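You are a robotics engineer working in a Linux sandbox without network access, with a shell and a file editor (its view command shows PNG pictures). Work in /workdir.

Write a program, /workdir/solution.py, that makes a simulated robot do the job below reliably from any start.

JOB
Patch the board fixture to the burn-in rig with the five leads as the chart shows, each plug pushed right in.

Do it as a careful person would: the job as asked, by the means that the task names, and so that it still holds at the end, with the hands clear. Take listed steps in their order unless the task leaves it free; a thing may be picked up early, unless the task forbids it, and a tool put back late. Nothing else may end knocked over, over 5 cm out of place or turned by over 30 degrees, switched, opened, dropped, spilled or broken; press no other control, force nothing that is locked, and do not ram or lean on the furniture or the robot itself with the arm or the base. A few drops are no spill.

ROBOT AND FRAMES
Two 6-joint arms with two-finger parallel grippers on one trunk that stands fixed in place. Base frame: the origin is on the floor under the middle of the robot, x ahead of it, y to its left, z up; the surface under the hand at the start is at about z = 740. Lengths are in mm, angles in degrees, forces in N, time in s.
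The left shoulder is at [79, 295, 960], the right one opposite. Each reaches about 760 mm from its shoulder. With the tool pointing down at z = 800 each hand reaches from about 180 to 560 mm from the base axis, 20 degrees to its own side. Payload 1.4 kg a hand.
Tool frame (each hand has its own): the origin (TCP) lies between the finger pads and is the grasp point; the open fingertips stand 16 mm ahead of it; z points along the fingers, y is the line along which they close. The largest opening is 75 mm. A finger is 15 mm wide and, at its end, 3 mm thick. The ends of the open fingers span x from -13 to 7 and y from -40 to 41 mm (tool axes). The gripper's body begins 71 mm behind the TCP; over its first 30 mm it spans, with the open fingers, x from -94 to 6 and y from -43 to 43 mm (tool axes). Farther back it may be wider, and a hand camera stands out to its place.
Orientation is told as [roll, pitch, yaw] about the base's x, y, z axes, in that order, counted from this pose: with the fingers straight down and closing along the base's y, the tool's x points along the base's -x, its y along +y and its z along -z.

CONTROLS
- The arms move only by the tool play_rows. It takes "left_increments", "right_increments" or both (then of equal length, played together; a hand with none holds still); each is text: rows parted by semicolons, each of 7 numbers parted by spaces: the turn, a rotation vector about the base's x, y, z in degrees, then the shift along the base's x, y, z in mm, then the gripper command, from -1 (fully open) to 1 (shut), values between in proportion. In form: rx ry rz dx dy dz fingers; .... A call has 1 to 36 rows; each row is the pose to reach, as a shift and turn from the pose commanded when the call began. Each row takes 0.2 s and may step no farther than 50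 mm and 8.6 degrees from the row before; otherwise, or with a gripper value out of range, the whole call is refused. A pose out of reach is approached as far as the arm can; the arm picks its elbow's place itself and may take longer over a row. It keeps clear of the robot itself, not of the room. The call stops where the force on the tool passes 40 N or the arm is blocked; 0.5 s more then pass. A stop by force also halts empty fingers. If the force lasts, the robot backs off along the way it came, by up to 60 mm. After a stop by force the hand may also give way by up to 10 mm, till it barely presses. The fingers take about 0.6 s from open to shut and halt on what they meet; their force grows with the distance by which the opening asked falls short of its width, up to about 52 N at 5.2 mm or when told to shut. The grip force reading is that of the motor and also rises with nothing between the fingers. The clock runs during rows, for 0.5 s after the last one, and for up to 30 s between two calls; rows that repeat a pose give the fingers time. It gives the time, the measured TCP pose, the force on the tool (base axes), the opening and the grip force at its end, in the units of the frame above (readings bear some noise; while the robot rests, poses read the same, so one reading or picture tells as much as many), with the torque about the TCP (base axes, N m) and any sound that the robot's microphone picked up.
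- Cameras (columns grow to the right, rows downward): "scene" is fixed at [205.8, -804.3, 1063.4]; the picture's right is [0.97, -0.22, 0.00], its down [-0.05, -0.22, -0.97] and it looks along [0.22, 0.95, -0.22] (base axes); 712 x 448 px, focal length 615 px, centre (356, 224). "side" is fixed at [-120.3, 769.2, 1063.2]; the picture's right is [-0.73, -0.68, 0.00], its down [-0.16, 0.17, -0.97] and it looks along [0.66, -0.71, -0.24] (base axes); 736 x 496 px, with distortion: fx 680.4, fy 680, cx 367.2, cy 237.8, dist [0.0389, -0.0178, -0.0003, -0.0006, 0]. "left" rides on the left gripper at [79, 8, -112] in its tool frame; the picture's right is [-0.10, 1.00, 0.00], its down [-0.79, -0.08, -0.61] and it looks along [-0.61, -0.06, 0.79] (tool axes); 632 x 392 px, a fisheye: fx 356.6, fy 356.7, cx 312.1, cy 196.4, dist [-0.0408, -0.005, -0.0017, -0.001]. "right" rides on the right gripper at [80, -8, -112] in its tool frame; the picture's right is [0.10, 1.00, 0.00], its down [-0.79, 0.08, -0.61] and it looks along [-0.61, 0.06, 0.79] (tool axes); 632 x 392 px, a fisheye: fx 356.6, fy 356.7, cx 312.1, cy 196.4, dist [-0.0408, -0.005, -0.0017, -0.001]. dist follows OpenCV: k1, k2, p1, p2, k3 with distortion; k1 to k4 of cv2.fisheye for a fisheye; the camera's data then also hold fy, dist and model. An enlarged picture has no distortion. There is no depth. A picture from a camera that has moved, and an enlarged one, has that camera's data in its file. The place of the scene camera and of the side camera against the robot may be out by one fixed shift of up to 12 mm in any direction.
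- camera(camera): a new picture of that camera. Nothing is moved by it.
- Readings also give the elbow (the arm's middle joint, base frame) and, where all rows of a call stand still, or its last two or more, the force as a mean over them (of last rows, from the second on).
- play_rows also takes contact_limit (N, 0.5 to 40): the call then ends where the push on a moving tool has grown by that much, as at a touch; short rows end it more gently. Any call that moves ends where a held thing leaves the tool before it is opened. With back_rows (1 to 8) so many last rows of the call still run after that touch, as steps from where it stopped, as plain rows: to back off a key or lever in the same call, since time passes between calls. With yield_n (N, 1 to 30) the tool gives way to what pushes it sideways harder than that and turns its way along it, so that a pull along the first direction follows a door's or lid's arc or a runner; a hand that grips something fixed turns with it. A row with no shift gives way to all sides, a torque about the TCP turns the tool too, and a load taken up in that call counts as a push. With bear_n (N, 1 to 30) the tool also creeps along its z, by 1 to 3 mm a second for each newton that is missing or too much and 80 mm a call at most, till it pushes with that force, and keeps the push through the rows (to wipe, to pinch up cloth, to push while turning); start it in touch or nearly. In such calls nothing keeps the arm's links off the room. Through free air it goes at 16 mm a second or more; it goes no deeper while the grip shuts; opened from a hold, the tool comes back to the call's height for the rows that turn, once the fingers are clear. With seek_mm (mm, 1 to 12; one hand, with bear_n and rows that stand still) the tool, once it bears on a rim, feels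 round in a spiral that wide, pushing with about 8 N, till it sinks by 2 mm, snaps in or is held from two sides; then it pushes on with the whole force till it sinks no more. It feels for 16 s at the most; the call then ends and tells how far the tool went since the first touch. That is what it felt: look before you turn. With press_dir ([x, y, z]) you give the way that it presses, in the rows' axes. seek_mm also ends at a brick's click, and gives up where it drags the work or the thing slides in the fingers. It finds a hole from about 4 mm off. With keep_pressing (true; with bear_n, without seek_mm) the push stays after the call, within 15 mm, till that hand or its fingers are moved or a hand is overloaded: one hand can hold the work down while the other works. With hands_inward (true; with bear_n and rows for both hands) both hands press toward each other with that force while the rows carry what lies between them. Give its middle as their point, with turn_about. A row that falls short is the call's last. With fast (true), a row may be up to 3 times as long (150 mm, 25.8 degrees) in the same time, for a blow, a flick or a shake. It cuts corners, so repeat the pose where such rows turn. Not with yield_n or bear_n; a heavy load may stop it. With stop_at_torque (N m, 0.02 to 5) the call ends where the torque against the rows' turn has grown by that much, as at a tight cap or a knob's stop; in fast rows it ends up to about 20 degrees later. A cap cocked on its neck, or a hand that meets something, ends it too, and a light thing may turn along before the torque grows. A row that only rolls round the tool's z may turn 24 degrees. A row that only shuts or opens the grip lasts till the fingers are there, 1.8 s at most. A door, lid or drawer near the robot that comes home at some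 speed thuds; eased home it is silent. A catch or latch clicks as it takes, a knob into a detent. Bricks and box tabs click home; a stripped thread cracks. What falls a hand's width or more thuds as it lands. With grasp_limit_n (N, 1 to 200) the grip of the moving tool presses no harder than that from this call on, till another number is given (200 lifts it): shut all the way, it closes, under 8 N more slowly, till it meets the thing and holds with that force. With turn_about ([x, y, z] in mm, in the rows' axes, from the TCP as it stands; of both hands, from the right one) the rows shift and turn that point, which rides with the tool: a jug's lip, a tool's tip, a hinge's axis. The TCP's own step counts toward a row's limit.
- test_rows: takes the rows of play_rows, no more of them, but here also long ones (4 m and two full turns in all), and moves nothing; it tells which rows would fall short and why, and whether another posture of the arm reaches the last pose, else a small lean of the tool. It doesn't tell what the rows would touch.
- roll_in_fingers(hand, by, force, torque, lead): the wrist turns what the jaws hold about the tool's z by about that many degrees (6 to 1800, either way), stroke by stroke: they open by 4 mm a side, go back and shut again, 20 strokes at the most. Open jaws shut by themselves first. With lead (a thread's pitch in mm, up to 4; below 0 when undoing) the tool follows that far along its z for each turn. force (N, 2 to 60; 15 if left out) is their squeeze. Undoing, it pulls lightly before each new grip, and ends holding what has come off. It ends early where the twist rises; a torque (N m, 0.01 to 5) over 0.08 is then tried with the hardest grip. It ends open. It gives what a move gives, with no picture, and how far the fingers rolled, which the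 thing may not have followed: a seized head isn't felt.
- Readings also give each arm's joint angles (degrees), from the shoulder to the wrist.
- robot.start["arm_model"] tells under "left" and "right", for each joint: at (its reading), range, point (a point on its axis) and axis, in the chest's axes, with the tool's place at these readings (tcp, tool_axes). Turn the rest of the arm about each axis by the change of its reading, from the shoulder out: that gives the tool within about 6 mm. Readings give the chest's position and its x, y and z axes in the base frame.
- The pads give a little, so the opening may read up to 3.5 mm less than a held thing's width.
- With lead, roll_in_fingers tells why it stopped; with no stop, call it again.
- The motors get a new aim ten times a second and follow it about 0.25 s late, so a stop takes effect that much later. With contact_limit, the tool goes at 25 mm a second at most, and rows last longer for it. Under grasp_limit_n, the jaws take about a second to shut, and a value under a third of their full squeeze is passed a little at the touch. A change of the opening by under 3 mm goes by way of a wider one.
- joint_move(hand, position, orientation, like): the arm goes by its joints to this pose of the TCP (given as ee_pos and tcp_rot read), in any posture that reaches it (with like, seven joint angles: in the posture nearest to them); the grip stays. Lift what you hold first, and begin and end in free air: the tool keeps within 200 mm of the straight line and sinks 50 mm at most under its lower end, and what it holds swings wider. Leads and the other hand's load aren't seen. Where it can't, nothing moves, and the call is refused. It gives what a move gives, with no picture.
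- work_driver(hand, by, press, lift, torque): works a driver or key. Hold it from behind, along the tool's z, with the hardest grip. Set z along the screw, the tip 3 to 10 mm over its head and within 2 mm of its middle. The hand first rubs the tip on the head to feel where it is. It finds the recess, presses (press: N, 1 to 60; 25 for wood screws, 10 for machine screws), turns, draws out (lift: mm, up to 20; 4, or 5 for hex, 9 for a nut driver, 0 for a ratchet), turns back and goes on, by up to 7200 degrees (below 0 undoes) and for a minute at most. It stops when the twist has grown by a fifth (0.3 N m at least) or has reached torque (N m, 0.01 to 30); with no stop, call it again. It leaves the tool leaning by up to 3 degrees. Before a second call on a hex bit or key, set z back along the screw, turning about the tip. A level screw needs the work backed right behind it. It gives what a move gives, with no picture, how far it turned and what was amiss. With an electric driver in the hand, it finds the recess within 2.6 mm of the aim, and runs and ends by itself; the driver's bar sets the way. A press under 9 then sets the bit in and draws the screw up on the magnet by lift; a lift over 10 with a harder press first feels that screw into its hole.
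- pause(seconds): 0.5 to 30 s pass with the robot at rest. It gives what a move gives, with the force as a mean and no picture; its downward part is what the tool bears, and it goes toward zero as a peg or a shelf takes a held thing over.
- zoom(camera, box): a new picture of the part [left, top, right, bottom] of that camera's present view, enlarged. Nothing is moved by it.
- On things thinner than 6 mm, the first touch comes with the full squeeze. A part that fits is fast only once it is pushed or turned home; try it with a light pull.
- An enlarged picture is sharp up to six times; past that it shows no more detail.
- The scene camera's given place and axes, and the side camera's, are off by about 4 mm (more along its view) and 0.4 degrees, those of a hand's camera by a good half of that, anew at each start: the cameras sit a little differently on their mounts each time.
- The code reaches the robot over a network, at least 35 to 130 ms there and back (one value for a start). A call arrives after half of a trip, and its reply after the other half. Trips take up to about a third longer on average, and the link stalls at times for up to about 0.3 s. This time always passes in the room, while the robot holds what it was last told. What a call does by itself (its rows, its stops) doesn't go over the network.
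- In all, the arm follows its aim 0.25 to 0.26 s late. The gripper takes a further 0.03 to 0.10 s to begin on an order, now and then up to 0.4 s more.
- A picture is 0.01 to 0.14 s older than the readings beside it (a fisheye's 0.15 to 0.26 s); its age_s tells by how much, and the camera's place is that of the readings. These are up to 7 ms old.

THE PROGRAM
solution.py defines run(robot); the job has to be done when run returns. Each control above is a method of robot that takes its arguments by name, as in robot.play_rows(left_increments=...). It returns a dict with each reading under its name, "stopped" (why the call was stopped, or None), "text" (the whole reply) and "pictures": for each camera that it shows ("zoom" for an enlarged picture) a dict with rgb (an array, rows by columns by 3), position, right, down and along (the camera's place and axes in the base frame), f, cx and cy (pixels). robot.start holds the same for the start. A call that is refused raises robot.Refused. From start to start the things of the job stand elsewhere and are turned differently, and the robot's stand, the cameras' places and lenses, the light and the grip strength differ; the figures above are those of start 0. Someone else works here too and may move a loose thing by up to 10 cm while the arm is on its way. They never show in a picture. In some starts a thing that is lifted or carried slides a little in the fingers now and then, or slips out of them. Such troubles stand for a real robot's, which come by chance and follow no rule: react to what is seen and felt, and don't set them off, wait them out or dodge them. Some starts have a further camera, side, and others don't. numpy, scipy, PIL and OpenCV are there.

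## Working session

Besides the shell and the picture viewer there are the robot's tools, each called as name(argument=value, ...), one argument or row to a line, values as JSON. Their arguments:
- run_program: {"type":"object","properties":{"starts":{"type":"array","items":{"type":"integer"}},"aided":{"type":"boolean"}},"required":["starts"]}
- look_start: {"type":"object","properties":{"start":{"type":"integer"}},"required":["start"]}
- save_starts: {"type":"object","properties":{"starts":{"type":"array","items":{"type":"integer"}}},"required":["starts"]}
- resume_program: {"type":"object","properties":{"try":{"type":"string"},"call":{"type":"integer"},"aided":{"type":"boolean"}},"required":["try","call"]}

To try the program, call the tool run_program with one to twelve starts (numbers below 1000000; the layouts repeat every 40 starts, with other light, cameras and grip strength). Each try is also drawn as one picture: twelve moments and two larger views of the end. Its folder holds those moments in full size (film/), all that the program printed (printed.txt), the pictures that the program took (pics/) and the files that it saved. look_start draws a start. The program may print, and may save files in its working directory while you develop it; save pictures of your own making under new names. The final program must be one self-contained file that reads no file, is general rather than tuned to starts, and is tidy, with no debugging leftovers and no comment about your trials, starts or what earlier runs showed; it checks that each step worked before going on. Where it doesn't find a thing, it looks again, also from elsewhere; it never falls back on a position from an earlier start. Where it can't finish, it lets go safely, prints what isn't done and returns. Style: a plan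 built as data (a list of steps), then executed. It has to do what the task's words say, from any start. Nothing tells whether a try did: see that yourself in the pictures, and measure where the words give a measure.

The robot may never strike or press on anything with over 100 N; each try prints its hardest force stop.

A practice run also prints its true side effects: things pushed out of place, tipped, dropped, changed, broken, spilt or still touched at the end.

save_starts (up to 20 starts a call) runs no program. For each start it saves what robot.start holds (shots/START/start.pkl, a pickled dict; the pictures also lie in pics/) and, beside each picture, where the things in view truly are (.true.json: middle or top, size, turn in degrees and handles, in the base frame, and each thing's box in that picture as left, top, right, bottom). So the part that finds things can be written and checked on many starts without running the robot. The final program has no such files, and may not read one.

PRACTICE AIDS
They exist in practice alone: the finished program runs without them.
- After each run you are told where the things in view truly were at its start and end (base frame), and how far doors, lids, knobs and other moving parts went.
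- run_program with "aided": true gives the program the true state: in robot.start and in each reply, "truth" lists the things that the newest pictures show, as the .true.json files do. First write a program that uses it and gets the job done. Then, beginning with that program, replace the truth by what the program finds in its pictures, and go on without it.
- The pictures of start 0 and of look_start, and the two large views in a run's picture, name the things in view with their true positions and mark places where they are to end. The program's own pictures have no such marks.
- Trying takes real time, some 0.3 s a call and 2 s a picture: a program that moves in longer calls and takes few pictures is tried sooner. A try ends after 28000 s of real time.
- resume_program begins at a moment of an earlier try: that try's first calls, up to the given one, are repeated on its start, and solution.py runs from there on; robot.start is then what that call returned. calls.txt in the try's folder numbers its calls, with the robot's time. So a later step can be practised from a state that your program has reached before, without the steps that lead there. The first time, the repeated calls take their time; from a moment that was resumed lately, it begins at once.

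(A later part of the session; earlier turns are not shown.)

```bash
cd /workdir; cat src/i_job.py
```

```text
# ---------------------------------------------------------------- the steps of the job

# Views, for the left hand: yaw, dip, distance, the target's pixels aside and above, and roll.
PANEL_VIEWS = ((0, 58, 390, 140, 55, -70), (10, 56, 310, -120, 45, 55), (30, 48, 400, 0, 100, 0),
               (0, 58, 310, 120, 45, -65), (5, 50, 330, 0, 95, 0), (-25, 50, 320, 0, 95, -20),
               (45, 48, 320, -110, 95, 0), (15, 38, 320, 110, 95, 0))
CHART_VIEWS = ((-15, 30, 500, 140, 75, -30), (-30, 20, 500, -170, 15, 30))
# Places of the left hand from which it searches the table: x, y, z, yaw and slant.
SEARCH_PLACES = ((380, 150, 1000, 90, -20), (400, 250, 1000, 90, -20), (260, 200, 1000, 0, 0),
                 (380, 400, 1000, -90, -20), (400, 100, 990, -90, -10), (520, 400, 970, -90, -20))
# Ways to take a lying plug, with their costs: the pin's angle to the fingers and the hand's lean to the side.
GRIPS = {(angle, lean): cost + (lean / 14) ** 2 for lean in range(-24, 25, 8)
         for angle, cost in ((SLANT, 0), (75, 2), (90, 2.2), (105, 2.6), (-90, 3), (-70, 3.4), (-110, 3.4))}
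# Points of the gripper's body, of the wrist and of the camera, in the tool.
HAND_POINTS = np.array([[x, y, -71] for x in (6, -44, -94) for y in (-43, 0, 43)]
                       + [[x, y, -190] for x in (0, -88) for y in (-40, 40)]
                       + [[x, y, z] for x in (65, 92) for y in (-20, 20) for z in (-100, -125)]
                       + [[x, y, -20] for x in (6, -32) for y in (-24, 24)])


class Lead:
    """A line of the chart and how far the work on it has got."""

    def __init__(self, colour, rig_socket, fixture_socket):
        self.colour, self.sockets = colour, {"rig": rig_socket, "fixture": fixture_socket}
        self.seated = set()

    def open_ends(self):
        return [end for end in self.sockets if end not in self.seated]


class Job:
    """The steps. Each one does what is still missing of it, so any can be repeated after a trouble."""

    def __init__(self, robot):
        self.body = Body(robot)
        self.bench, self.arms = Bench(self.body), self.body.arms
        self.panels = {"rig": self.bench.rig, "fixture": self.bench.fixture}
        self.leads, self.hands = [], {}

    def holders(self):
        return [arm for arm in self.arms if arm.plug]

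    @staticmethod
    def parked(*arms):
        return {arm: Pose([230, arm.side * 370, 1030], slanted(0, 30)) for arm in arms}

    def park(self, *arms):
        self.body.travel(self.parked(*arms))

    def visit(self, arm, pose):
        """Takes the hand to a pose for a look, if it is within reach."""
        within = arm.room(pose) > 3
        if within:
            self.body.travel({arm: pose})
        return within

    # ---- getting to know the bench

    def survey(self):
        """Find the sockets"""
        body, bench = self.body, self.bench
        if self.hands:
            return
        for arm in self.arms:
            arm.opening = WIDE_OPEN
        self.park(*self.arms)
        for arm in self.arms:
            set_mount(arm, body.look(arm))
            arm.opening = 0
        for arm in self.arms * 2:
            if bench.count(arm) < 5:
                for yaw, *view in PANEL_VIEWS:
                    area = bench.corners(10 if bench.count(arm) > 1 else 30) if bench.fixture.pose else None
                    middle = np.array([490, 15, FIXTURE_TOP]) if area is None else area.mean(0)
                    if self.visit(arm, viewpoint(arm, middle, heading(middle - arm.points[0]) + arm.side * yaw, *view)):
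                        bench.sight(arm, body.look(arm, area))
                self.park(arm)
        if min(map(bench.count, self.arms)) < 2:
            raise Trouble("the fixture and the rig were not found")
        self.hands = dict(zip(self.panels, sorted(self.arms, key=lambda a: -a.side * bench.fixture.pose.p[1])))

    def read(self):
        """Read the chart"""
        fixture = self.bench.fixture.pose
        if self.leads:
            return
        for shift, arm in itertools.product((0, 80, -80), self.arms):
            middle = fixture.out([CHART_FOOT + 80, shift, 85])
            for yaw, *view in CHART_VIEWS:
                if self.visit(arm, viewpoint(arm, middle, heading(fixture.R[:, 0]) + arm.side * yaw, *view)):
                    reading = read_chart(self.body.look(arm), *self.bench.panels)
                    if reading:
                        lines, self.bench.chart = reading
                        # The hand at the rig works toward itself, so that no plug stands under it.
                        lines.sort(key=lambda line: self.hands["rig"].side * line[1])
                        self.leads = [Lead(*line) for line in lines]
                        return self.park(arm)
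            self.park(arm)
        raise Trouble("the chart could not be read")

    # ---- picking a lead up

    def sight_lying(self, arm, plug, colour, reach, ends=(0,)):
        """A close look at a lying plug: its pose, or None if none of that colour is there."""
        view = self.body.look(arm, plug.out(np.outer([-30 - reach, 30 + reach], UP)))
        poses = [view.pose.inverse() @ plug.moved(0, (end + turn) * UP) for end in ends for turn in range(-9, 10, 3)]
        poses = [Pose(pose.p + depth * unit(pose.p), pose.R) for pose in poses for depth in (0, -reach, reach)]
        pose, share, score = best_fit(view, poses, reach, (5, 5, 5, 1, 3, 1))
        if share > 0.45 and score > 0.5 and plug_colour(view, pose) == colour:
            return lying(view.pose.out(pose.p), heading(view.pose.R @ pose.R[:, 2]))
        return None

    def plugs_in_sight(self, arm, colour, near=None):
        guesses = plug_guesses(self.body.look(arm), colour, self.bench, near)[:5]
        plugs = (self.sight_lying(arm, guess, colour, 14, (0, 180)) for guess in guesses)
        return list(itertools.islice(filter(None, plugs), 2))

    def search(self, colour):
        """Looks from one place after another till a plug of this colour is seen that can be taken."""
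        for (x, y, z, yaw, slant), arm in itertools.product(SEARCH_PLACES, self.arms):
            arm.opening = 0
            self.body.travel({arm: Pose([x, arm.side * y, z], slanted(arm.side * yaw, slant)),
                              **self.parked(self.body.other(arm))})
            choice = self.choose_grasp(self.plugs_in_sight(arm, colour), self.arms)
            if choice:
                if choice[0] is not arm:
                    self.park(arm)
                return choice
        raise Trouble(f"no {colour} plug was found within reach")

    def choose_grasp(self, plugs, arms):
        """The handiest way to take one of the plugs, as (arm, plug, grip); None if there is none."""
        options, bench = [], self.bench
        for arm, plug, (grip, cost) in itertools.product(arms, plugs, GRIPS.items()):
            tool = self.over(plug, grip, 0)
            points = tool.out(HAND_POINTS) + (max(bench.height(plug.p) + Plug.HALF, plug.p[2] - 6) - plug.p[2]) * UP
            if (points[:, 2] - bench.height(points, 12)).min() > 8 and not bench.in_chart(points, 24).any():
                room = min(arm.room(tool), arm.room(self.over(plug, grip, 45)))
                if room > 6:
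                    options.append((cost - min(room, 18) / 12 - arm.side * plug.p[1] / 2000, len(options), arm, plug, grip))
        return min(options)[2:] if options else None

    @staticmethod
    def over(plug, grip, height):
        """The tool's pose this high over the grasp of a lying plug, such that the fingers don't hide the plug."""
        (angle, lean), pin = grip, plug.R[:, 2]
        up = rot(lean * pin) @ UP
        back = min(0.9 * height, 55) if 0 < angle < 80 and height > 30 else 0
        return grasp(plug, np.sign(angle) * np.cross(pin, up), angle).moved(height * up - back * pin)

    def hover(self, arm, plug, grip):
        """Takes the hand high over a grasp, keeping the plug in view where the wrist cannot turn so far."""
        tool = self.over(plug, grip, 120)
        seen = tool.into(plug.p)
        for _ in range(4):
            axes = arm.true_tool(arm.roughly(tool) + arm.droop).R
            tool = Pose(plug.p - axes @ seen, axes)
        self.body.travel({arm: tool.moved(max(940 - tool.p[2], 0) * UP)}, {arm: tool})

    def pick(self, colour):
        body, (arm, plug, grip) = self.body, self.search(colour)
        arm.opening = 0
        for _ in range(3):
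            self.hover(arm, plug, grip)
            before = self.over(plug, grip, 0)
            choice = self.choose_grasp(self.plugs_in_sight(arm, colour, plug.p), [arm])
            if not choice:
                raise Trouble(f"the {colour} plug is no longer there")
            _, plug, grip = choice
            if before.distance(self.over(plug, grip, 0)) < 100:
                break
        arm.opening = 30
        body.travel({arm: self.over(plug, grip, 75)})
        for height, reach, step in ((45, 16, 15), (20, 7, 8)):
            body.move(arm, self.over(plug, grip, height), step=step, settle=True)
            plug = self.sight_lying(arm, plug, colour, reach)
            if not plug:
                raise Trouble(f"the {colour} plug is no longer there")
        body.creep(arm, self.over(plug, grip, 0))
        self.close_on(arm, arm.pose.inverse() @ plug)
        body.move(arm, self.over(plug, grip, 30), step=12)
        body.travel({arm: self.over(plug, grip, 30).moved(100 * UP)})

    def close_on(self, arm, plug):
        """Grips the plug that lies at about this pose in the tool, and sees how it is held."""
        self.body.fingers(arm, 0)
        if not NARROWEST_HOLD < arm.width < 17:
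            self.body.fingers(arm, 30)
            raise Trouble("the fingers missed the plug")
        view = self.body.look(arm, (arm.pose @ plug).out(np.outer([-38, 38], UP)))
        found, share = find_in_hand(arm, view, plug, 6)
        arm.plug = found if share > 0.4 else plug

    def take_standing(self, arm, plug, yaw, looks, parts=None):
        """Closes in on an upright plug from the side, with a look before each move, and grips it."""
        for back, above, reach in looks:
            tool = grasp(plug, level(yaw + 90))
            self.body.move(arm, tool.moved(above * UP - back * level(yaw)), step=15, settle=True)
            plug = self.sight_standing(arm, plug, reach, 4, parts)[0]
        self.close_on(arm, arm.pose.inverse() @ plug)

    def sight_standing(self, arm, plug, reach, tilt, parts=None):
        """A close look at an upright plug: its pose, and the normal of the plane of sight that holds its axis."""
        view = self.body.look(arm, plug.out(np.outer([-32 - reach, 32 + reach], UP)))
        guess = view.pose.inverse() @ plug
        ahead = unit(np.cross(guess.R[:, 2], np.cross(guess.p, guess.R[:, 2])))
        poses = [Pose(guess.p + depth * unit(guess.p), rot(turn * ahead) @ guess.R @ rot([0, 0, roll]))
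                 for depth in np.linspace(-0.7, 0.7, 3 + 2 * (reach // 25)) * reach
                 for turn in range(-tilt, tilt + 1, 4) for roll in (0, 30, 60)]
        pose, share, score = best_fit(view, poses, reach, (5, 5, 5, 1.5, 1.5, 10), parts)
        if share < 0.4 or score < 0.45:
            raise Trouble("the plug is not where it should be")
        pose, normal = view.pose @ pose, view.pose.R @ unit(np.cross(pose.p, pose.R[:, 2]))
        return Pose(pose.p, plug_axes(plug.R[:, 2] - (plug.R[:, 2] @ normal) * normal, pose.R[:, 1])), normal

    def fetch(self, lead):
        """Pick up the {} lead"""
        if not lead.seated:
            if not self.holders():
                self.pick(lead.colour)
        elif not all(holds_well(self.hands[end]) for end in lead.open_ends()):
            self.unplug(lead, *lead.seated)

    def unplug(self, lead, end):
        """Draws the one seated plug out again, so that the other one can be taken anew."""
        for other in self.holders():
            self.body.move(other, self.waiting(lead, 60))
        arm = self.regrip(lead, end)
        joints = arm.reach(arm.pose.moved(8 * UP), arm.joints)
        self.body.play({arm: [arm.pushing(joints, arm.plug.p, force * UP) for force in range(16)]}, pressing=True)
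        lead.seated.clear()
        self.body.move(arm, arm.pose.moved(70 * UP), step=15)

    def regrip(self, lead, end):
        """Takes hold of a plug that stands in its socket."""
        arm, yaw = self.hands[end], self.approach_yaw(lead, end)
        plug = Pose(self.panels[end].socket(lead.sockets[end]) + Plug.FRONT * UP, plug_axes(-UP, level(yaw + 90)))
        arm.opening = 26
        self.body.travel({arm: grasp(plug, level(yaw + 90)).moved(150 * UP - 70 * level(yaw))})
        self.take_standing(arm, plug, yaw, ((50, 35, 10), (25, 12, 6), (0, 0, 4)), Plug.ABOVE_PANEL)
        return arm

    # ---- getting both plugs into the hands

    @staticmethod
    def hanging_pose(arm):
        """The tool's pose for letting the lead hang in front of the other hand."""
        axes = slanted(-115 * arm.side, -20)
        axes = rot(-65 * arm.side * axes @ held_pose(SLANT).R[:, 2]) @ axes
        bow = axes @ (held_pose(SLANT).R[:, 2] - arm.plug.R[:, 2]) * 55
        return Pose([350 - bow[0] / 2, arm.side * 110, 1200 - bow[2] / 2], axes)

    @staticmethod
    def hanging_end(tool, plug):
        """Where the free plug comes to hang."""
        return (tool @ plug).out(-60 * UP) + [15, 0, -320]

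    def carrying(self, middle=0.0):
        return {arm: upright(held_pose(SLANT), np.array([370, middle + arm.side * 85, 1000]), -30 * arm.side)
                for arm in self.arms}

    def share(self, lead):
        """Take the plugs of the {} lead in both hands"""
        for _ in range(4):
            if lead.seated or all(map(holds_well, self.arms)):
                return
            top = max(self.holders(), key=holds_well)
            self.hang(top)
            self.take_hanging(top)
        raise Trouble("the plugs could not be taken properly")

    @staticmethod
    def facing(point, yaw):
        """The tool's pose for a look at a hanging plug."""
        return Pose(point - 125 * level(yaw) + 60 * UP, slanted(yaw, SLANT))

    def hang(self, top):
        """Lets the lead hang from this hand alone, with the other one near its free plug."""
        body, low, hang = self.body, self.body.other(top), self.hanging_pose(top)
        end, yaw = self.hanging_end(hang, top.plug), 55 * top.side
        if low.plug:
            body.together(self.carrying(), {top: hang, low: upright(held_pose(SLANT), end + 25 * UP, yaw)})
            body.fingers(low, 50)
            body.move(low, self.facing(end, yaw))
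        elif top.pose.distance(hang) > 50:
            aside = np.array([30, top.side * np.clip(top.side * top.pose.p[1] - 60, 0, 150), 0])
            body.travel({top: Pose(hang.p + 1.3 * aside - 170 * UP, slanted(0, 10))},
                        {top: hang.moved(aside), low: self.facing(end, 95 * top.side).moved([-30, -top.side * 70, 30])},
                        {top: hang})

    def take_hanging(self, top):
        """Takes the free plug. It may hang aslant, which two looks from different sides tell."""
        low, yaw, normals = self.body.other(top), 55 * top.side, []
        plug = Pose(self.hanging_end(top.pose, top.plug), plug_axes(-UP, level(yaw + 90)))
        low.opening = 30
        for side_view, reach in ((95, 55), (50, 28)):
            self.body.travel({low: self.facing(plug.p, side_view * top.side)})
            self.body.call("pause", seconds=1.5)
            plug, normal = self.sight_standing(low, plug, reach, 28)
            normals.append(normal)
        pin = np.cross(*normals)
        plug = Pose(plug.p, plug_axes(-np.sign(pin[2]) * pin, plug.R[:, 1]))
        self.take_standing(low, plug, yaw, ((55, 25, 16), (25, 8, 6), (0, 0, 4)))

    # ---- plugging in

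    def approach_yaw(self, lead, end):
        """The heading of the hand at a socket: from its own side, as its reach allows."""
        arm, socket = self.hands[end], self.panels[end].socket(lead.sockets[end])
        yaws = [heading(self.bench.fixture.pose.R[:, 0]) - arm.side * turn
                for turn in ((45, 38, 30) if end == "rig" else (20, 28, 36, 45))]
        return max(yaws, key=lambda yaw: min(15, *(arm.room(upright(held_pose(SLANT), socket + z * UP, yaw))
                                                   for z in (-18, 60))))

    def waiting(self, lead, height):
        """Where the fixture's hand keeps its plug while the other hand is at the rig."""
        arm, fixture = self.hands["fixture"], self.bench.fixture.pose
        across = fixture.into(self.bench.rig.socket(lead.sockets["rig"]))[1] + arm.side * 60
        return upright(held_pose(SLANT), fixture.out([-45, across, height]), self.approach_yaw(lead, "fixture"))

    def connect_rig(self, lead):
        """Plug the {} lead into the rig"""
        if "rig" not in lead.seated:
            arm, socket = self.hands["rig"], self.bench.rig.socket(lead.sockets["rig"])
            self.body.together(self.carrying((socket[1] + self.waiting(lead, 0).p[1]) / 6), *(
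                {arm: upright(arm.plug, socket + height * UP, self.approach_yaw(lead, "rig")),
                 self.hands["fixture"]: self.waiting(lead, height)} for height in (165, 48)))
            self.seat(lead, "rig")

    def connect_fixture(self, lead):
        """Plug the {} lead into the fixture"""
        if "fixture" not in lead.seated:
            arm, panel = self.hands["fixture"], self.bench.fixture
            before = panel.socket(lead.sockets["fixture"]) + panel.pose.R @ [-45, 0, 50]
            self.body.move(arm, upright(arm.plug, before, self.approach_yaw(lead, "fixture")))
            self.seat(lead, "fixture")

    def seat(self, lead, end):
        arm = self.hands[end]
        Insertion(self.body, arm, self.panels[end], lead.sockets[end], self.approach_yaw(lead, end)).run()
        lead.seated.add(end)
        self.release(arm)

    # ---- letting go

    def release(self, arm):
        self.body.play({arm: [arm.reach(arm.pose, arm.joints)] * 3})
        self.body.fingers(arm, 26)
        self.withdraw(arm)

    def withdraw(self, arm):
        """Backs an empty hand out along its fingers, lifts it and parks it."""
        tool = arm.aimed
        if tool.p[2] < 915:
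            self.body.move(arm, tool.moved(-45 * tool.R[:, 2]), step=12)
            self.body.travel({arm: tool.moved(-105 * tool.R[:, 2] + 60 * UP)})
        self.park(arm)

    def recover(self):
        """Brings about a state from which the steps can go on."""
        for arm in self.arms:
            if not arm.plug:
                self.withdraw(arm)
            elif arm.pose.p[2] < 860:
                self.body.travel({arm: arm.aimed.moved(45 * UP)})

    def put_down(self, lead):
        """Put down what is still held of the {} lead"""
        holders = self.holders()
        if len(holders) == 2:
            self.body.together(self.carrying())
            self.release(holders.pop())
        for arm in holders:
            spot = self.bench.fixture.pose.out([-40, 0, 0]) if lead.seated else np.array([360, arm.side * 280, TABLE])
            low = upright(held_pose(SLANT), spot + 12 * UP, -20 * arm.side)
            self.body.travel({arm: low.moved((80 if lead.seated else 330) * UP)})
            self.body.move(arm, low, step=15)
            self.release(arm)
```

```bash
cd /workdir; cat src/c_board.py src/d_site.py src/e_plug.py
```

```text
# ---------------------------------------------------------------- fitting outlines

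def jacobian(function, x, step=0.02):
    base = function(x)
    return base, np.stack([(function(x + step * e) - base) / step for e in np.eye(len(x))], -1)


def edge_strength(image, pixels, normals, signs, offsets):
    """How much of an edge lies at each offset along the normals.

    Sign 1: brighter outward, -1: darker outward, 0: any change of colour, 2: a bright line.
    """
    spots = pixels[:, None] + normals[:, None] * offsets[None, :, None]
    outer, inner = sample(image, spots + normals[:, None]), sample(image, spots - normals[:, None])
    change, signs = outer - inner, signs[:, None]
    strength = np.where(signs == 0, np.sqrt((change ** 2).mean(-1)), change.mean(-1) * signs)
    if (signs == 2).any():
        line = (2 * sample(image, spots) - outer - inner).mean(-1)
        strength = np.where(signs == 2, line, strength)
    return strength


def fit_outline(view, outline, signs, x, spread, reaches, faint=3.0, usable=True):
    """Draws the parameters of outline(x) -> (pixels, normals) onto the picture's edges.

    Gives the parameters, their covariance and which points found their edge.
    """
    x, first, image = np.array(x, float), np.array(x, float), view.smooth(0.8)
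    prior = np.diag(np.asarray(spread, float) ** -2.0)
    for reach in reaches:
        pixels, normals = outline(x)
        offsets = np.arange(-reach - 0.5, reach + 0.6, 0.25)
        strength = edge_strength(image, pixels, normals, signs, offsets)
        rows, inner = np.arange(len(pixels)), strength[:, 1:-1]
        peaks = (inner >= strength[:, :-2]) & (inner > strength[:, 2:])
        worth = np.sqrt(np.maximum(inner, 0)) * peaks * np.exp(-(offsets[1:-1] / reach) ** 2 / 2)
        best = worth.argmax(1) + 1
        before, top, after = (strength[rows, best + k] for k in (-1, 0, 1))
        found = offsets[best] + 0.125 * (after - before) / np.maximum(2 * top - before - after, 1e-3)
        seen = (worth.max(1) > faint ** 0.5) & view.inside(pixels, reach + 2) & usable
        miss, jac = jacobian(lambda y: ((outline(y)[0] - pixels) * normals).sum(1) - found, x)
        step = np.zeros(len(x))
        for scale in np.geomspace(reach, max(0.35, reach / 8), 8):
            weight = seen / (1 + ((miss + jac @ step) / scale) ** 2) ** 2 / 0.8 ** 2
            information = jac.T @ (jac * weight[:, None]) + prior
            step = -np.linalg.solve(information, jac.T @ (weight * miss) + prior @ (x - first))
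        x += step
    return x, np.linalg.inv(information), seen & (np.abs(miss + jac @ step) < 1.0)


def best_shift(view, pixels, normals, signs, reach, stride):
    """The shift in the picture that lays an outline best on edges, and its score."""
    image = np.log(view.smooth(0.7 * stride + 0.3) + 20)
    steps = np.arange(-(reach // stride), reach // stride + 1) * stride
    shifts = np.stack(np.meshgrid(steps, steps), -1).reshape(-1, 2)
    spots, across = pixels[None] + shifts[:, None], normals[None] * stride
    change = sample(image, spots + across) - sample(image, spots - across)
    strength = np.where(signs == 0, np.abs(change).mean(-1), change.mean(-1) * np.sign(signs))
    score = (np.tanh(strength / 0.12) * view.inside(spots)).mean(1)
    return shifts[score.argmax()], score.max()


def circle(count):
    angles = np.arange(count) * 2 * np.pi / count
    return np.c_[np.cos(angles), np.sin(angles), np.zeros(count)]


# ---------------------------------------------------------------- the two socket panels

PANEL_STEP = 25.0   # the rig's face above the fixture's


class Panel:
    """A row of labelled sockets; origin in the middle one, x away from the labels, z up."""

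    DISC, RING, LABEL_AT, LABEL_SIZE = 7.4, 2.6, -18.0, np.array([10.15, 33.1, 0.0])

    def __init__(self, count, pitch):
        self.count, self.pitch, self.pose = count, pitch, None
        self.sockets = np.outer(np.arange(count) - count // 2, [0.0, pitch, 0.0])
        points, normals, signs = [circle(20) * self.DISC], [circle(20)], [1] * 20
        for normal, many in zip(circle(4), (8, 4, 8, 4)):
            along = np.outer(np.linspace(-0.4, 0.4, many), np.cross(UP, normal))
            points.append((normal / 2 + along) * self.LABEL_SIZE + [self.LABEL_AT, 0, 0])
            normals.append(np.tile(normal, (many, 1)))
            signs += [-1] * many
        self.points = (self.sockets[:, None] + np.vstack(points)).reshape(-1, 3)
        self.normals = np.tile(np.vstack(normals), (count, 1))
        self.signs = np.tile(signs, count)
        self.words, self.legibility = [None] * count, np.zeros(count)

    def socket(self, index):
        return self.pose.out(self.sockets[index])

    def note_labels(self, view):
        """Keeps the sharpest picture so far of the word on each label."""
        for k, socket in enumerate(self.sockets):
            label = self.pose @ Pose(socket + [self.LABEL_AT, 0, 0], rot([0, 0, 180]))
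            image, visible, points = view.flattened(label, np.arange(-4.2, 4.3, 0.2), np.arange(-15.8, 15.9, 0.2))
            corners = view.project(points[[0, 0, -1], [0, -1, 0]])
            legibility = norm(corners[1] - corners[0]) * norm(corners[2] - corners[0]) * visible.all()
            if legibility > self.legibility[k]:
                grey = image.mean(-1)
                rows, columns = np.nonzero(grey < np.percentile(grey, [3, 90]).mean())
                self.words[k] = grey[max(rows.min() - 3, 0):rows.max() + 4, max(columns.min() - 2, 0):columns.max() + 3]
                self.legibility[k] = legibility

    def outline(self, view, pose):
        """Pixels and outward normals of discs and labels, with the panel at pose in the camera."""
        pixels = view.pixels(pose.out(self.points))
        along = view.pixels(pose.out(self.points + 0.1 * np.cross(UP, self.normals))) - pixels
        return pixels, unit(along[:, ::-1] * [-1, 1])


def outlines(view, panels, poses):
    return [np.vstack(part) for part in zip(*(p.outline(view, pose) for p, pose in zip(panels, poses)))]


def find_rows(view, z):
    """Rows of evenly spaced dark discs, as lists of pixels from right to left."""
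    image, visible, points = view.flattened(Pose(z * UP), np.arange(200, 800), np.arange(-420, 420))
    grey = cv2.GaussianBlur(np.log(image.mean(-1) + 20), (0, 0), 0.8)
    steps = [ndimage.shift(grey, -10.5 * d[:2], order=1) - ndimage.shift(grey, -4.8 * d[:2], order=1)
             for d in circle(12)]
    response = np.sort(steps, 0)[:4].mean(0) * ndimage.minimum_filter(visible, 21)
    response = cv2.GaussianBlur(response, (0, 0), 1.5)
    peaks = (response == ndimage.maximum_filter(response, 15)) & (response > 0.04)
    spots, rows = points[peaks], {}
    for i, j in itertools.permutations(range(len(spots)), 2):
        step = spots[j] - spots[i]
        if not (27 < norm(step) < 52 and step[1] > abs(step[0])):
            continue
        chain = [i, j]
        for _ in range(2):
            while True:
                gaps = np.linalg.norm(spots - 2 * spots[chain[-1]] + spots[chain[-2]], axis=1)
                if gaps.min() > 4.5:
                    break
                chain.append(gaps.argmin())
            chain.reverse()
        rows[tuple(chain)] = response[peaks][chain].sum()
    return [view.project(spots[list(c)]) for c in sorted(rows, key=rows.get, reverse=True)]


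def swung(pose, x, about):
    """A pose shifted by x[:3] and turned by x[3:6] about a point."""
    turn = rot(x[3:6])
    return Pose(turn @ (pose.p - about) + about + x[:3], turn @ pose.R)


def track(view, panels, reach, spread=(8, 8, 8, 2, 2, 2), first=2.0):
    """Corrects the view's pose on the panels; gives the share of their outline that was found."""
    seen_from = [view.pose.inverse() @ panel.pose for panel in panels]
    signs = np.concatenate([panel.signs for panel in panels])
    sockets = np.vstack([p.out(panel.sockets) for p, panel in zip(seen_from, panels)])
    middle = sockets[np.argsort(np.abs(view.pixels(sockets) - view.size / 2).sum(1))[:3]].mean(0)
    per_mm = view.focal[0] / middle[2]

    def outline(x):
        return outlines(view, panels, [swung(p, x, middle) for p in seen_from])

    pixels, normals = outline(np.zeros(6))
    near = view.shows(pixels, 0)
    if near.sum() < 30:
        return 0.0, None
    stride = max(1.5, 0.5 * per_mm)
    shift = best_shift(view, pixels[near], normals[near], signs[near], reach * per_mm, stride)[0]
    start = np.r_[shift / per_mm, 0, 0, 0, 0]
    reaches = np.maximum(np.geomspace(first, 0.3, 6) * per_mm, 1.5)
    x, cov, found = fit_outline(view, outline, signs, start, spread, reaches,
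                                usable=view.shows(outline(start)[0]))
    view.pose = panels[0].pose @ swung(seen_from[0], x, middle).inverse()
    return found.sum() / max(view.shows(outline(x)[0], 4).sum(), 30), (middle + x[:3], cov)


def place_panels(view, panels, poses, rows=()):
    """Fits both panels' poses to a view, first to these rows of discs if any are given.

    Gives the fixture's pose, the rig's place and turn against it, their weights and the share found.
    """
    gap = poses[0].inverse() @ poses[1]
    start = np.r_[np.zeros(6), gap.p[:2], PANEL_STEP, heading(gap.R[:, 0])]
    spread = np.array([30, 30, 30, 6, 6, 6, 30, 30, 0.3, 5])

    def placed(x):
        fixture = swung(poses[0], x, poses[0].p)
        return fixture, fixture @ Pose(x[6:9], rot([0, 0, x[9]]))

    def misses(x):
        pixels = [view.project(p.out(panel.sockets)) - row for p, panel, row in zip(placed(x), panels, rows)]
        return np.r_[np.vstack(pixels).ravel(), (x - start) / spread]

    def outline(x):
        return outlines(view, panels, [view.pose.inverse() @ p for p in placed(x)])

    x, cov, found = fit_outline(view, outline, np.concatenate([p.signs for p in panels]),
                                least_squares(misses, start).x if rows else start, spread, (3, 2, 1.5, 1.5))
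    return placed(x)[0], x[6:], 1 / np.diag(cov)[6:], found.mean()


# ---------------------------------------------------------------- the bench

TABLE, FIXTURE_TOP = 740.0, 771.0
CHART_FOOT, CHART_LEAN, CHART_WIDTH = 208.0, 36.0, 420.0     # the foot is counted from the fixture's sockets


class Bench:
    """Where the panels stand and how the arms err, fitted to views of the panels."""

    def __init__(self, body):
        self.body, self.sightings, self.gaps = body, [], []
        self.fixture, self.rig = self.panels = Panel(5, 40.0), Panel(7, 36.0)
        self.chart = None   # the middle of its foot, x away from the robot

    def count(self, arm):
        return sum(sighting[0] is arm for sighting in self.sightings)

    def height(self, points, margin=0.0):
        """The height of the mat, or of the box that stands within a margin of these points."""
        u, v, _ = np.moveaxis(self.fixture.pose.into(points), -1, 0)
        tops = np.full(np.shape(u), TABLE)
        for near, far, half, top in ((-130, 20, 110, FIXTURE_TOP), (55, 145, 133, FIXTURE_TOP + PANEL_STEP)):
            tops[(u > near - margin) & (u < far + margin) & (np.abs(v) < half + margin)] = top
        return tops

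    def in_chart(self, points, margin=0.0):
        """Whether points lie behind the chart's face or within a margin of it."""
        u, v, z = np.moveaxis(self.chart.into(points), -1, 0)
        return (np.abs(v) < CHART_WIDTH / 2 + margin) & (u + margin > z * np.tan(np.radians(CHART_LEAN)))

    def note(self, arm, view, middle, cov):
        """Takes up a view whose pose has been tracked on the panels."""
        cov = cov + np.diag([1.0, 1.0, 1.0, 0.2, 0.2, 0.2]) ** 2
        self.sightings.append((arm, arm.joints, arm.weight_torques(arm.joints),
                               self.fixture.pose.inverse() @ view.pose, middle,
                               np.linalg.cholesky(np.linalg.inv(cov)).T))

    def place(self, origin, yaw):
        weights = np.array([weight for _, weight in self.gaps])
        gap = np.average([gap for gap, _ in self.gaps], axis=0, weights=weights)
        self.fixture.pose = Pose(origin, rot([0, 0, yaw]))
        self.rig.pose = self.fixture.pose @ Pose(gap[:3], rot([0, 0, gap[3]]))

    def refit(self):
        arms, rad = self.body.arms, np.pi / 180
        x = np.r_[self.fixture.pose.p, heading(self.fixture.pose.R[:, 0]), arms[0].errors, arms[1].errors]
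        prior = np.r_[x[:2], FIXTURE_TOP, x[3], Arm.ERROR_PRIOR, Arm.ERROR_PRIOR]
        spread = np.r_[100, 100, 1.0, 30, Arm.ERROR_SPREAD, Arm.ERROR_SPREAD]
        for turn in range(4):
            rows, misses = [np.diag(1 / spread)], [(x - prior) / spread]
            for arm, joints, torques, seen, middle, whiten in self.sightings:
                tool, points, axes = arm.chain(joints + arm.errors[:6] + torques @ arm.errors[6:])
                camera, truly = tool @ arm.mount, self.fixture.pose @ seen
                spot, first = camera.out(middle), 4 + 8 * arms.index(arm)
                by_joint = np.c_[rad * np.cross(axes, spot - points), axes].T
                to_camera, jac = np.kron(np.eye(2), camera.R.T), np.zeros((6, len(x)))
                jac[:3, :3], jac[:, 3] = -np.eye(3), -np.r_[rad * np.cross(UP, spot - x[:3]), UP]
                jac[:, first:first + 8] = np.c_[by_joint, by_joint @ torques]
                miss = whiten @ to_camera @ np.r_[spot - truly.out(middle), unrot(camera.R @ truly.R.T)]
                trust = (1 + (miss @ miss / 16 if turn else 0)) ** -0.5
                rows.append(trust * whiten @ to_camera @ jac)
                misses.append(trust * miss)
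            x -= np.linalg.lstsq(np.vstack(rows), np.concatenate(misses), rcond=None)[0]
            arms[0].errors, arms[1].errors = x[4:12].copy(), x[12:].copy()
            self.place(x[:3], x[3])

    def corners(self, margin):
        """Points round both socket rows."""
        return np.vstack([panel.pose.out(panel.sockets[[0, -1]] + [u, v, 0]) for panel in self.panels
                          for u in (-25 - margin, 10 + margin) for v in (-18 - margin, 18 + margin)])

    def discover(self, view):
        """Finds the panels in a view that shows all their sockets."""
        rows = find_rows(view, FIXTURE_TOP + PANEL_STEP / 2)
        for pair in itertools.product(*([r for r in rows if len(r) == p.count] for p in self.panels)):
            ends = [view.on_height(row, FIXTURE_TOP + PANEL_STEP / 2) for row in pair]
            poses = [Pose(e.mean(0), rot([0, 0, heading(e[-1] - e[0]) - 90])) for e in ends]
            fixture, gap, weight, share = place_panels(view, self.panels, poses, pair)
            if share > 0.7 and 50 < gap[0] < 250:
                self.gaps.append((gap, weight))
                self.place(fixture.p, heading(fixture.R[:, 0]))
                return

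    def sight(self, arm, view):
        """Learns from a view of the panels; true if they were found in it."""
        if self.fixture.pose is None:
            self.discover(view)
        if self.fixture.pose is None:
            return False
        expected, sockets = view.pose, self.fixture.pose.out(self.fixture.sockets)
        starts = [expected]
        for row in find_rows(view, FIXTURE_TOP):
            if len(row) == self.fixture.count:
                def misses(x):
                    pixels = view.pixels(swung(expected, x, sockets[2]).into(sockets))
                    return np.r_[(pixels - row).ravel(), x / [15, 15, 15, 2, 2, 2]]
                starts.insert(-1, swung(expected, least_squares(misses, np.zeros(6)).x, sockets[2]))
        for view.pose, reach in itertools.product(starts, (2, 14)):
            track(view, self.panels, reach, first=5.0)
            share, fit = track(view, self.panels, 2)
            if share > 0.78:
                self.gaps.append(place_panels(view, self.panels, [p.pose for p in self.panels])[1:3])
                for panel in self.panels:
                    panel.note_labels(view)
                self.note(arm, view, *fit)
                self.refit()
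                return True
        return False


def set_mount(arm, view):
    """Corrects the camera's place on the hand by the outline of the open fingers."""
    half, lines = arm.width / 2 + 0.2, []
    for s in (1, -1):
        lines += [([-14.7, s * half, 6], [-36.2, s * half, -24], [-1, 0, 0], 10),
                  ([6, s * (half + 3.4), 12], [6, s * (half + 7), -8], [0, s, 0], 10),
                  ([6, s * (half + 9.7), -16], [6, s * (half + 18.3), -36], [0, s, 0], 6),
                  ([5, s * (half + 1), 16], [5, s * (half + 2), 16], [0, 0, 1], 3)]
    points = np.vstack([np.linspace(a, b, n) for a, b, _, n in lines])
    along = np.vstack([[unit(np.subtract(b, a))] * n for a, b, _, n in lines])
    outward = np.vstack([[out] * n for _, _, out, n in lines])

    def outline(x):
        pixels, ahead, outside = (view.pixels(arm.told_mount.into(points + d) - x)
                                  for d in (0, along, outward))
        normals = unit((ahead - pixels)[:, ::-1] * [1, -1])
        return pixels, normals * np.sign(((outside - pixels) * normals).sum(1))[:, None]

    signs, per_mm = np.ones(len(points)), view.focal[0] / 150
    shift = best_shift(view, *outline(np.zeros(3)), signs, 6 * per_mm, 0.4 * per_mm)[0]
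    x, _, found = fit_outline(view, outline, signs, np.r_[-shift / per_mm, 0], [2, 2, 4],
                              np.array([1.6, 1.2, 0.8, 0.6]) * per_mm)
    if found.mean() > 0.5:
        arm.mount = arm.told_mount @ Pose(x, np.eye(3))
    return found.mean() > 0.5


def viewpoint(arm, target, yaw, dip, distance, aside, above, roll):
    """The tool's pose at which its camera, looking along yaw and dip, has the target so many
    pixels off the middle; aside and roll are mirrored for the right hand."""
    along = rot([0, 0, yaw]) @ rot([0, dip, 0])[:, 0]
    ray = arm.mount.R @ arm.fisheye.rays(arm.fisheye.centre + [arm.side * aside, -above])
    turn = Rotation.align_vectors([along, -UP], [ray, [1, 0, 0.3]], weights=[1e4, 1])[0].as_matrix()
    turn = rot(along * roll * arm.side) @ turn
    return Pose(target - along * distance - turn @ arm.mount.p, turn)


# ---------------------------------------------------------------- plugs

class Plug:
    """The outline of a plug; origin in its middle, z toward the tip, x and y across its flats."""

    TIP, FRONT, REAR, END = 26.0, 12.0, -16.0, -26.0
    HALF, ROUND, PIN, POINT, COLLAR, TAIL = 6.0, 2.0, 1.72, 1.05, 4.22, 2.76
    # The part that each point of the outline belongs to.
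    PARTS = np.array(["pin"] * 20 + ["relief"] * 16 + ["side"] * 24 + ["front"] * 8
                     + ["rear"] * 4 + ["tip"] * 5 + ["end"] * 2)
    ENDS = ["pin", "relief", "front", "rear", "tip", "end"]     # what the fingers leave in sight
    ABOVE_PANEL = ["relief", "side", "front", "rear", "end"]

    @classmethod
    def outline(cls, view, pose):
        """Pixels and outward normals of the silhouette, with the plug at pose in the camera."""
        eye, inner = pose.into(np.zeros(3)), cls.HALF - cls.ROUND
        toward = unit(eye * [1, 1, 0])
        aside = np.cross(UP, toward)
        points, normals = [], []
        for heights, radii in ((np.linspace(cls.FRONT + 2, cls.TIP - 2.5, 10), np.full(10, cls.PIN)),
                               (np.linspace(cls.REAR - 1, cls.END + 1, 8),
                                np.linspace(cls.COLLAR, cls.TAIL, 10)[1:-1])):
            for side in (aside, -aside):
                points.append(np.outer(heights, UP) + np.outer(radii, side))
                normals.append(np.tile(side, (len(heights), 1)))
        for side in (aside, -aside):
            corner = inner * np.tanh(40 * side) + cls.ROUND * side
            points.append(np.outer(np.linspace(cls.FRONT - 2.2, cls.REAR + 2.2, 12), UP) + corner)
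            normals.append(np.tile(side, (12, 1)))
        rims = ((cls.FRONT, 1, [-4, -3.4, -2.8, -2.2, 2.2, 2.8, 3.4, 4], inner, cls.ROUND),
                (cls.REAR, -1, [-4.2, -3.8, 3.8, 4.2], inner, cls.ROUND),
                (cls.TIP, 1, [-0.6, -0.3, 0, 0.3, 0.6], cls.POINT, 0), (cls.END, -1, [-2.2, 2.2], 1.5, 0))
        for height, sign, across, half, radius in rims:
            normal = sign * unit(np.cross(eye - height * UP, aside))
            way, offsets = np.sign(normal @ toward) * toward, np.outer(across, aside)
            depth = np.full(len(across), half)
            if radius:
                depth = np.clip(((half + 0.3 - offsets * np.sign(way)) / (np.abs(way) + 1e-6)).min(1), 0, 9) - 0.3
            points.append((height - sign * radius) * UP + radius * normal + offsets + np.outer(depth, way))
            normals.append(np.tile(normal, (len(across), 1)))
        points, normals = np.vstack(points), np.vstack(normals)
        pixels = view.pixels(pose.out(points))
        return pixels, unit(view.pixels(pose.out(points + 0.1 * normals)) - pixels)


def plug_axes(pin, across):
    """Axes of a plug with this direction of its pin and a flat facing about across."""
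    pin = unit(pin)
    across = unit(across - (across @ pin) * pin)
    return np.c_[np.cross(across, pin), across, pin]


def fit_plug(view, pose, spread, parts=None):
    """Fits a plug's pose in the camera to the picture; spread is in mm and degrees in its own axes.

    Gives the pose and the share of the outline that was found.
    """
    usable = np.isin(Plug.PARTS, parts) if parts else np.ones(len(Plug.PARTS), bool)
    per_mm = view.focal[0] / pose.p[2]

    def outline(x):
        return Plug.outline(view, pose @ Pose(x[:3], rot(x[3:])))

    x, _, found = fit_outline(view, outline, np.zeros(len(usable)), np.zeros(6), spread,
                              np.maximum(np.array([1.5, 1.0, 0.7, 0.5, 0.3]) * per_mm, 1.5), usable=usable)
    return pose @ Pose(x[:3], rot(x[3:])), found[usable].mean()


def match_plug(view, poses, reach, parts=None, keep=3):
    """Slides plugs at these poses in the camera over the picture, by up to reach mm.

    Gives the best matches as (score, pose); the score tells how well the edges' directions agree.
    """
    usable = np.isin(Plug.PARTS, parts) if parts else np.ones(len(Plug.PARTS), bool)
    scale = min(1.0, 2.5 * np.mean([pose.p[2] for pose in poses]) / view.focal[0])
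    small = cv2.resize(view.smooth(0.6 / scale), None, fx=scale, fy=scale, interpolation=cv2.INTER_AREA)
    down, right = np.gradient(np.log(small + 20), axis=(0, 1))
    field = ((right + 1j * down) ** 2).mean(-1)
    field = (field / (np.abs(field) + 0.008 ** 2)).astype(np.complex64)
    span = int(reach * scale * view.focal[0] / poses[0].p[2]) + 1
    field, matches = np.pad(field, 2 * span), []
    for pose in poses:
        pixels, normals = (part[usable] for part in Plug.outline(view, pose))
        corners = np.floor(pixels * scale).astype(int) + span
        score = np.zeros((2 * span + 1, 2 * span + 1), np.float32)
        for (column, row), turn in zip(corners, ((normals @ [1, -1j]) ** 2).astype(np.complex64)):
            patch = field[max(row, 0):max(row + 2 * span + 1, 0), max(column, 0):max(column + 2 * span + 1, 0)]
            if patch.shape == score.shape:
                score += (patch * turn).real
        score = cv2.GaussianBlur(score, (0, 0), 0.8) / usable.sum()
        shift = (np.array(np.unravel_index(score.argmax(), score.shape))[::-1] - span) / scale
        ray, before = view.rays(view.pixels(pose.p) + shift), unit(pose.p)
        matches.append((score.max(), Pose(ray * norm(pose.p), rot(np.degrees(np.cross(before, ray))) @ pose.R)))
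    return sorted(matches, key=lambda match: -match[0])[:keep]


def best_fit(view, poses, reach, spread, parts=None):
    """The best of the matches after fitting: its pose in the camera, the share found and its score."""
    return max(((*fit_plug(view, pose, spread, parts), score) for score, pose in match_plug(view, poses, reach, parts)),
               key=lambda fit: fit[1] + fit[2])
```

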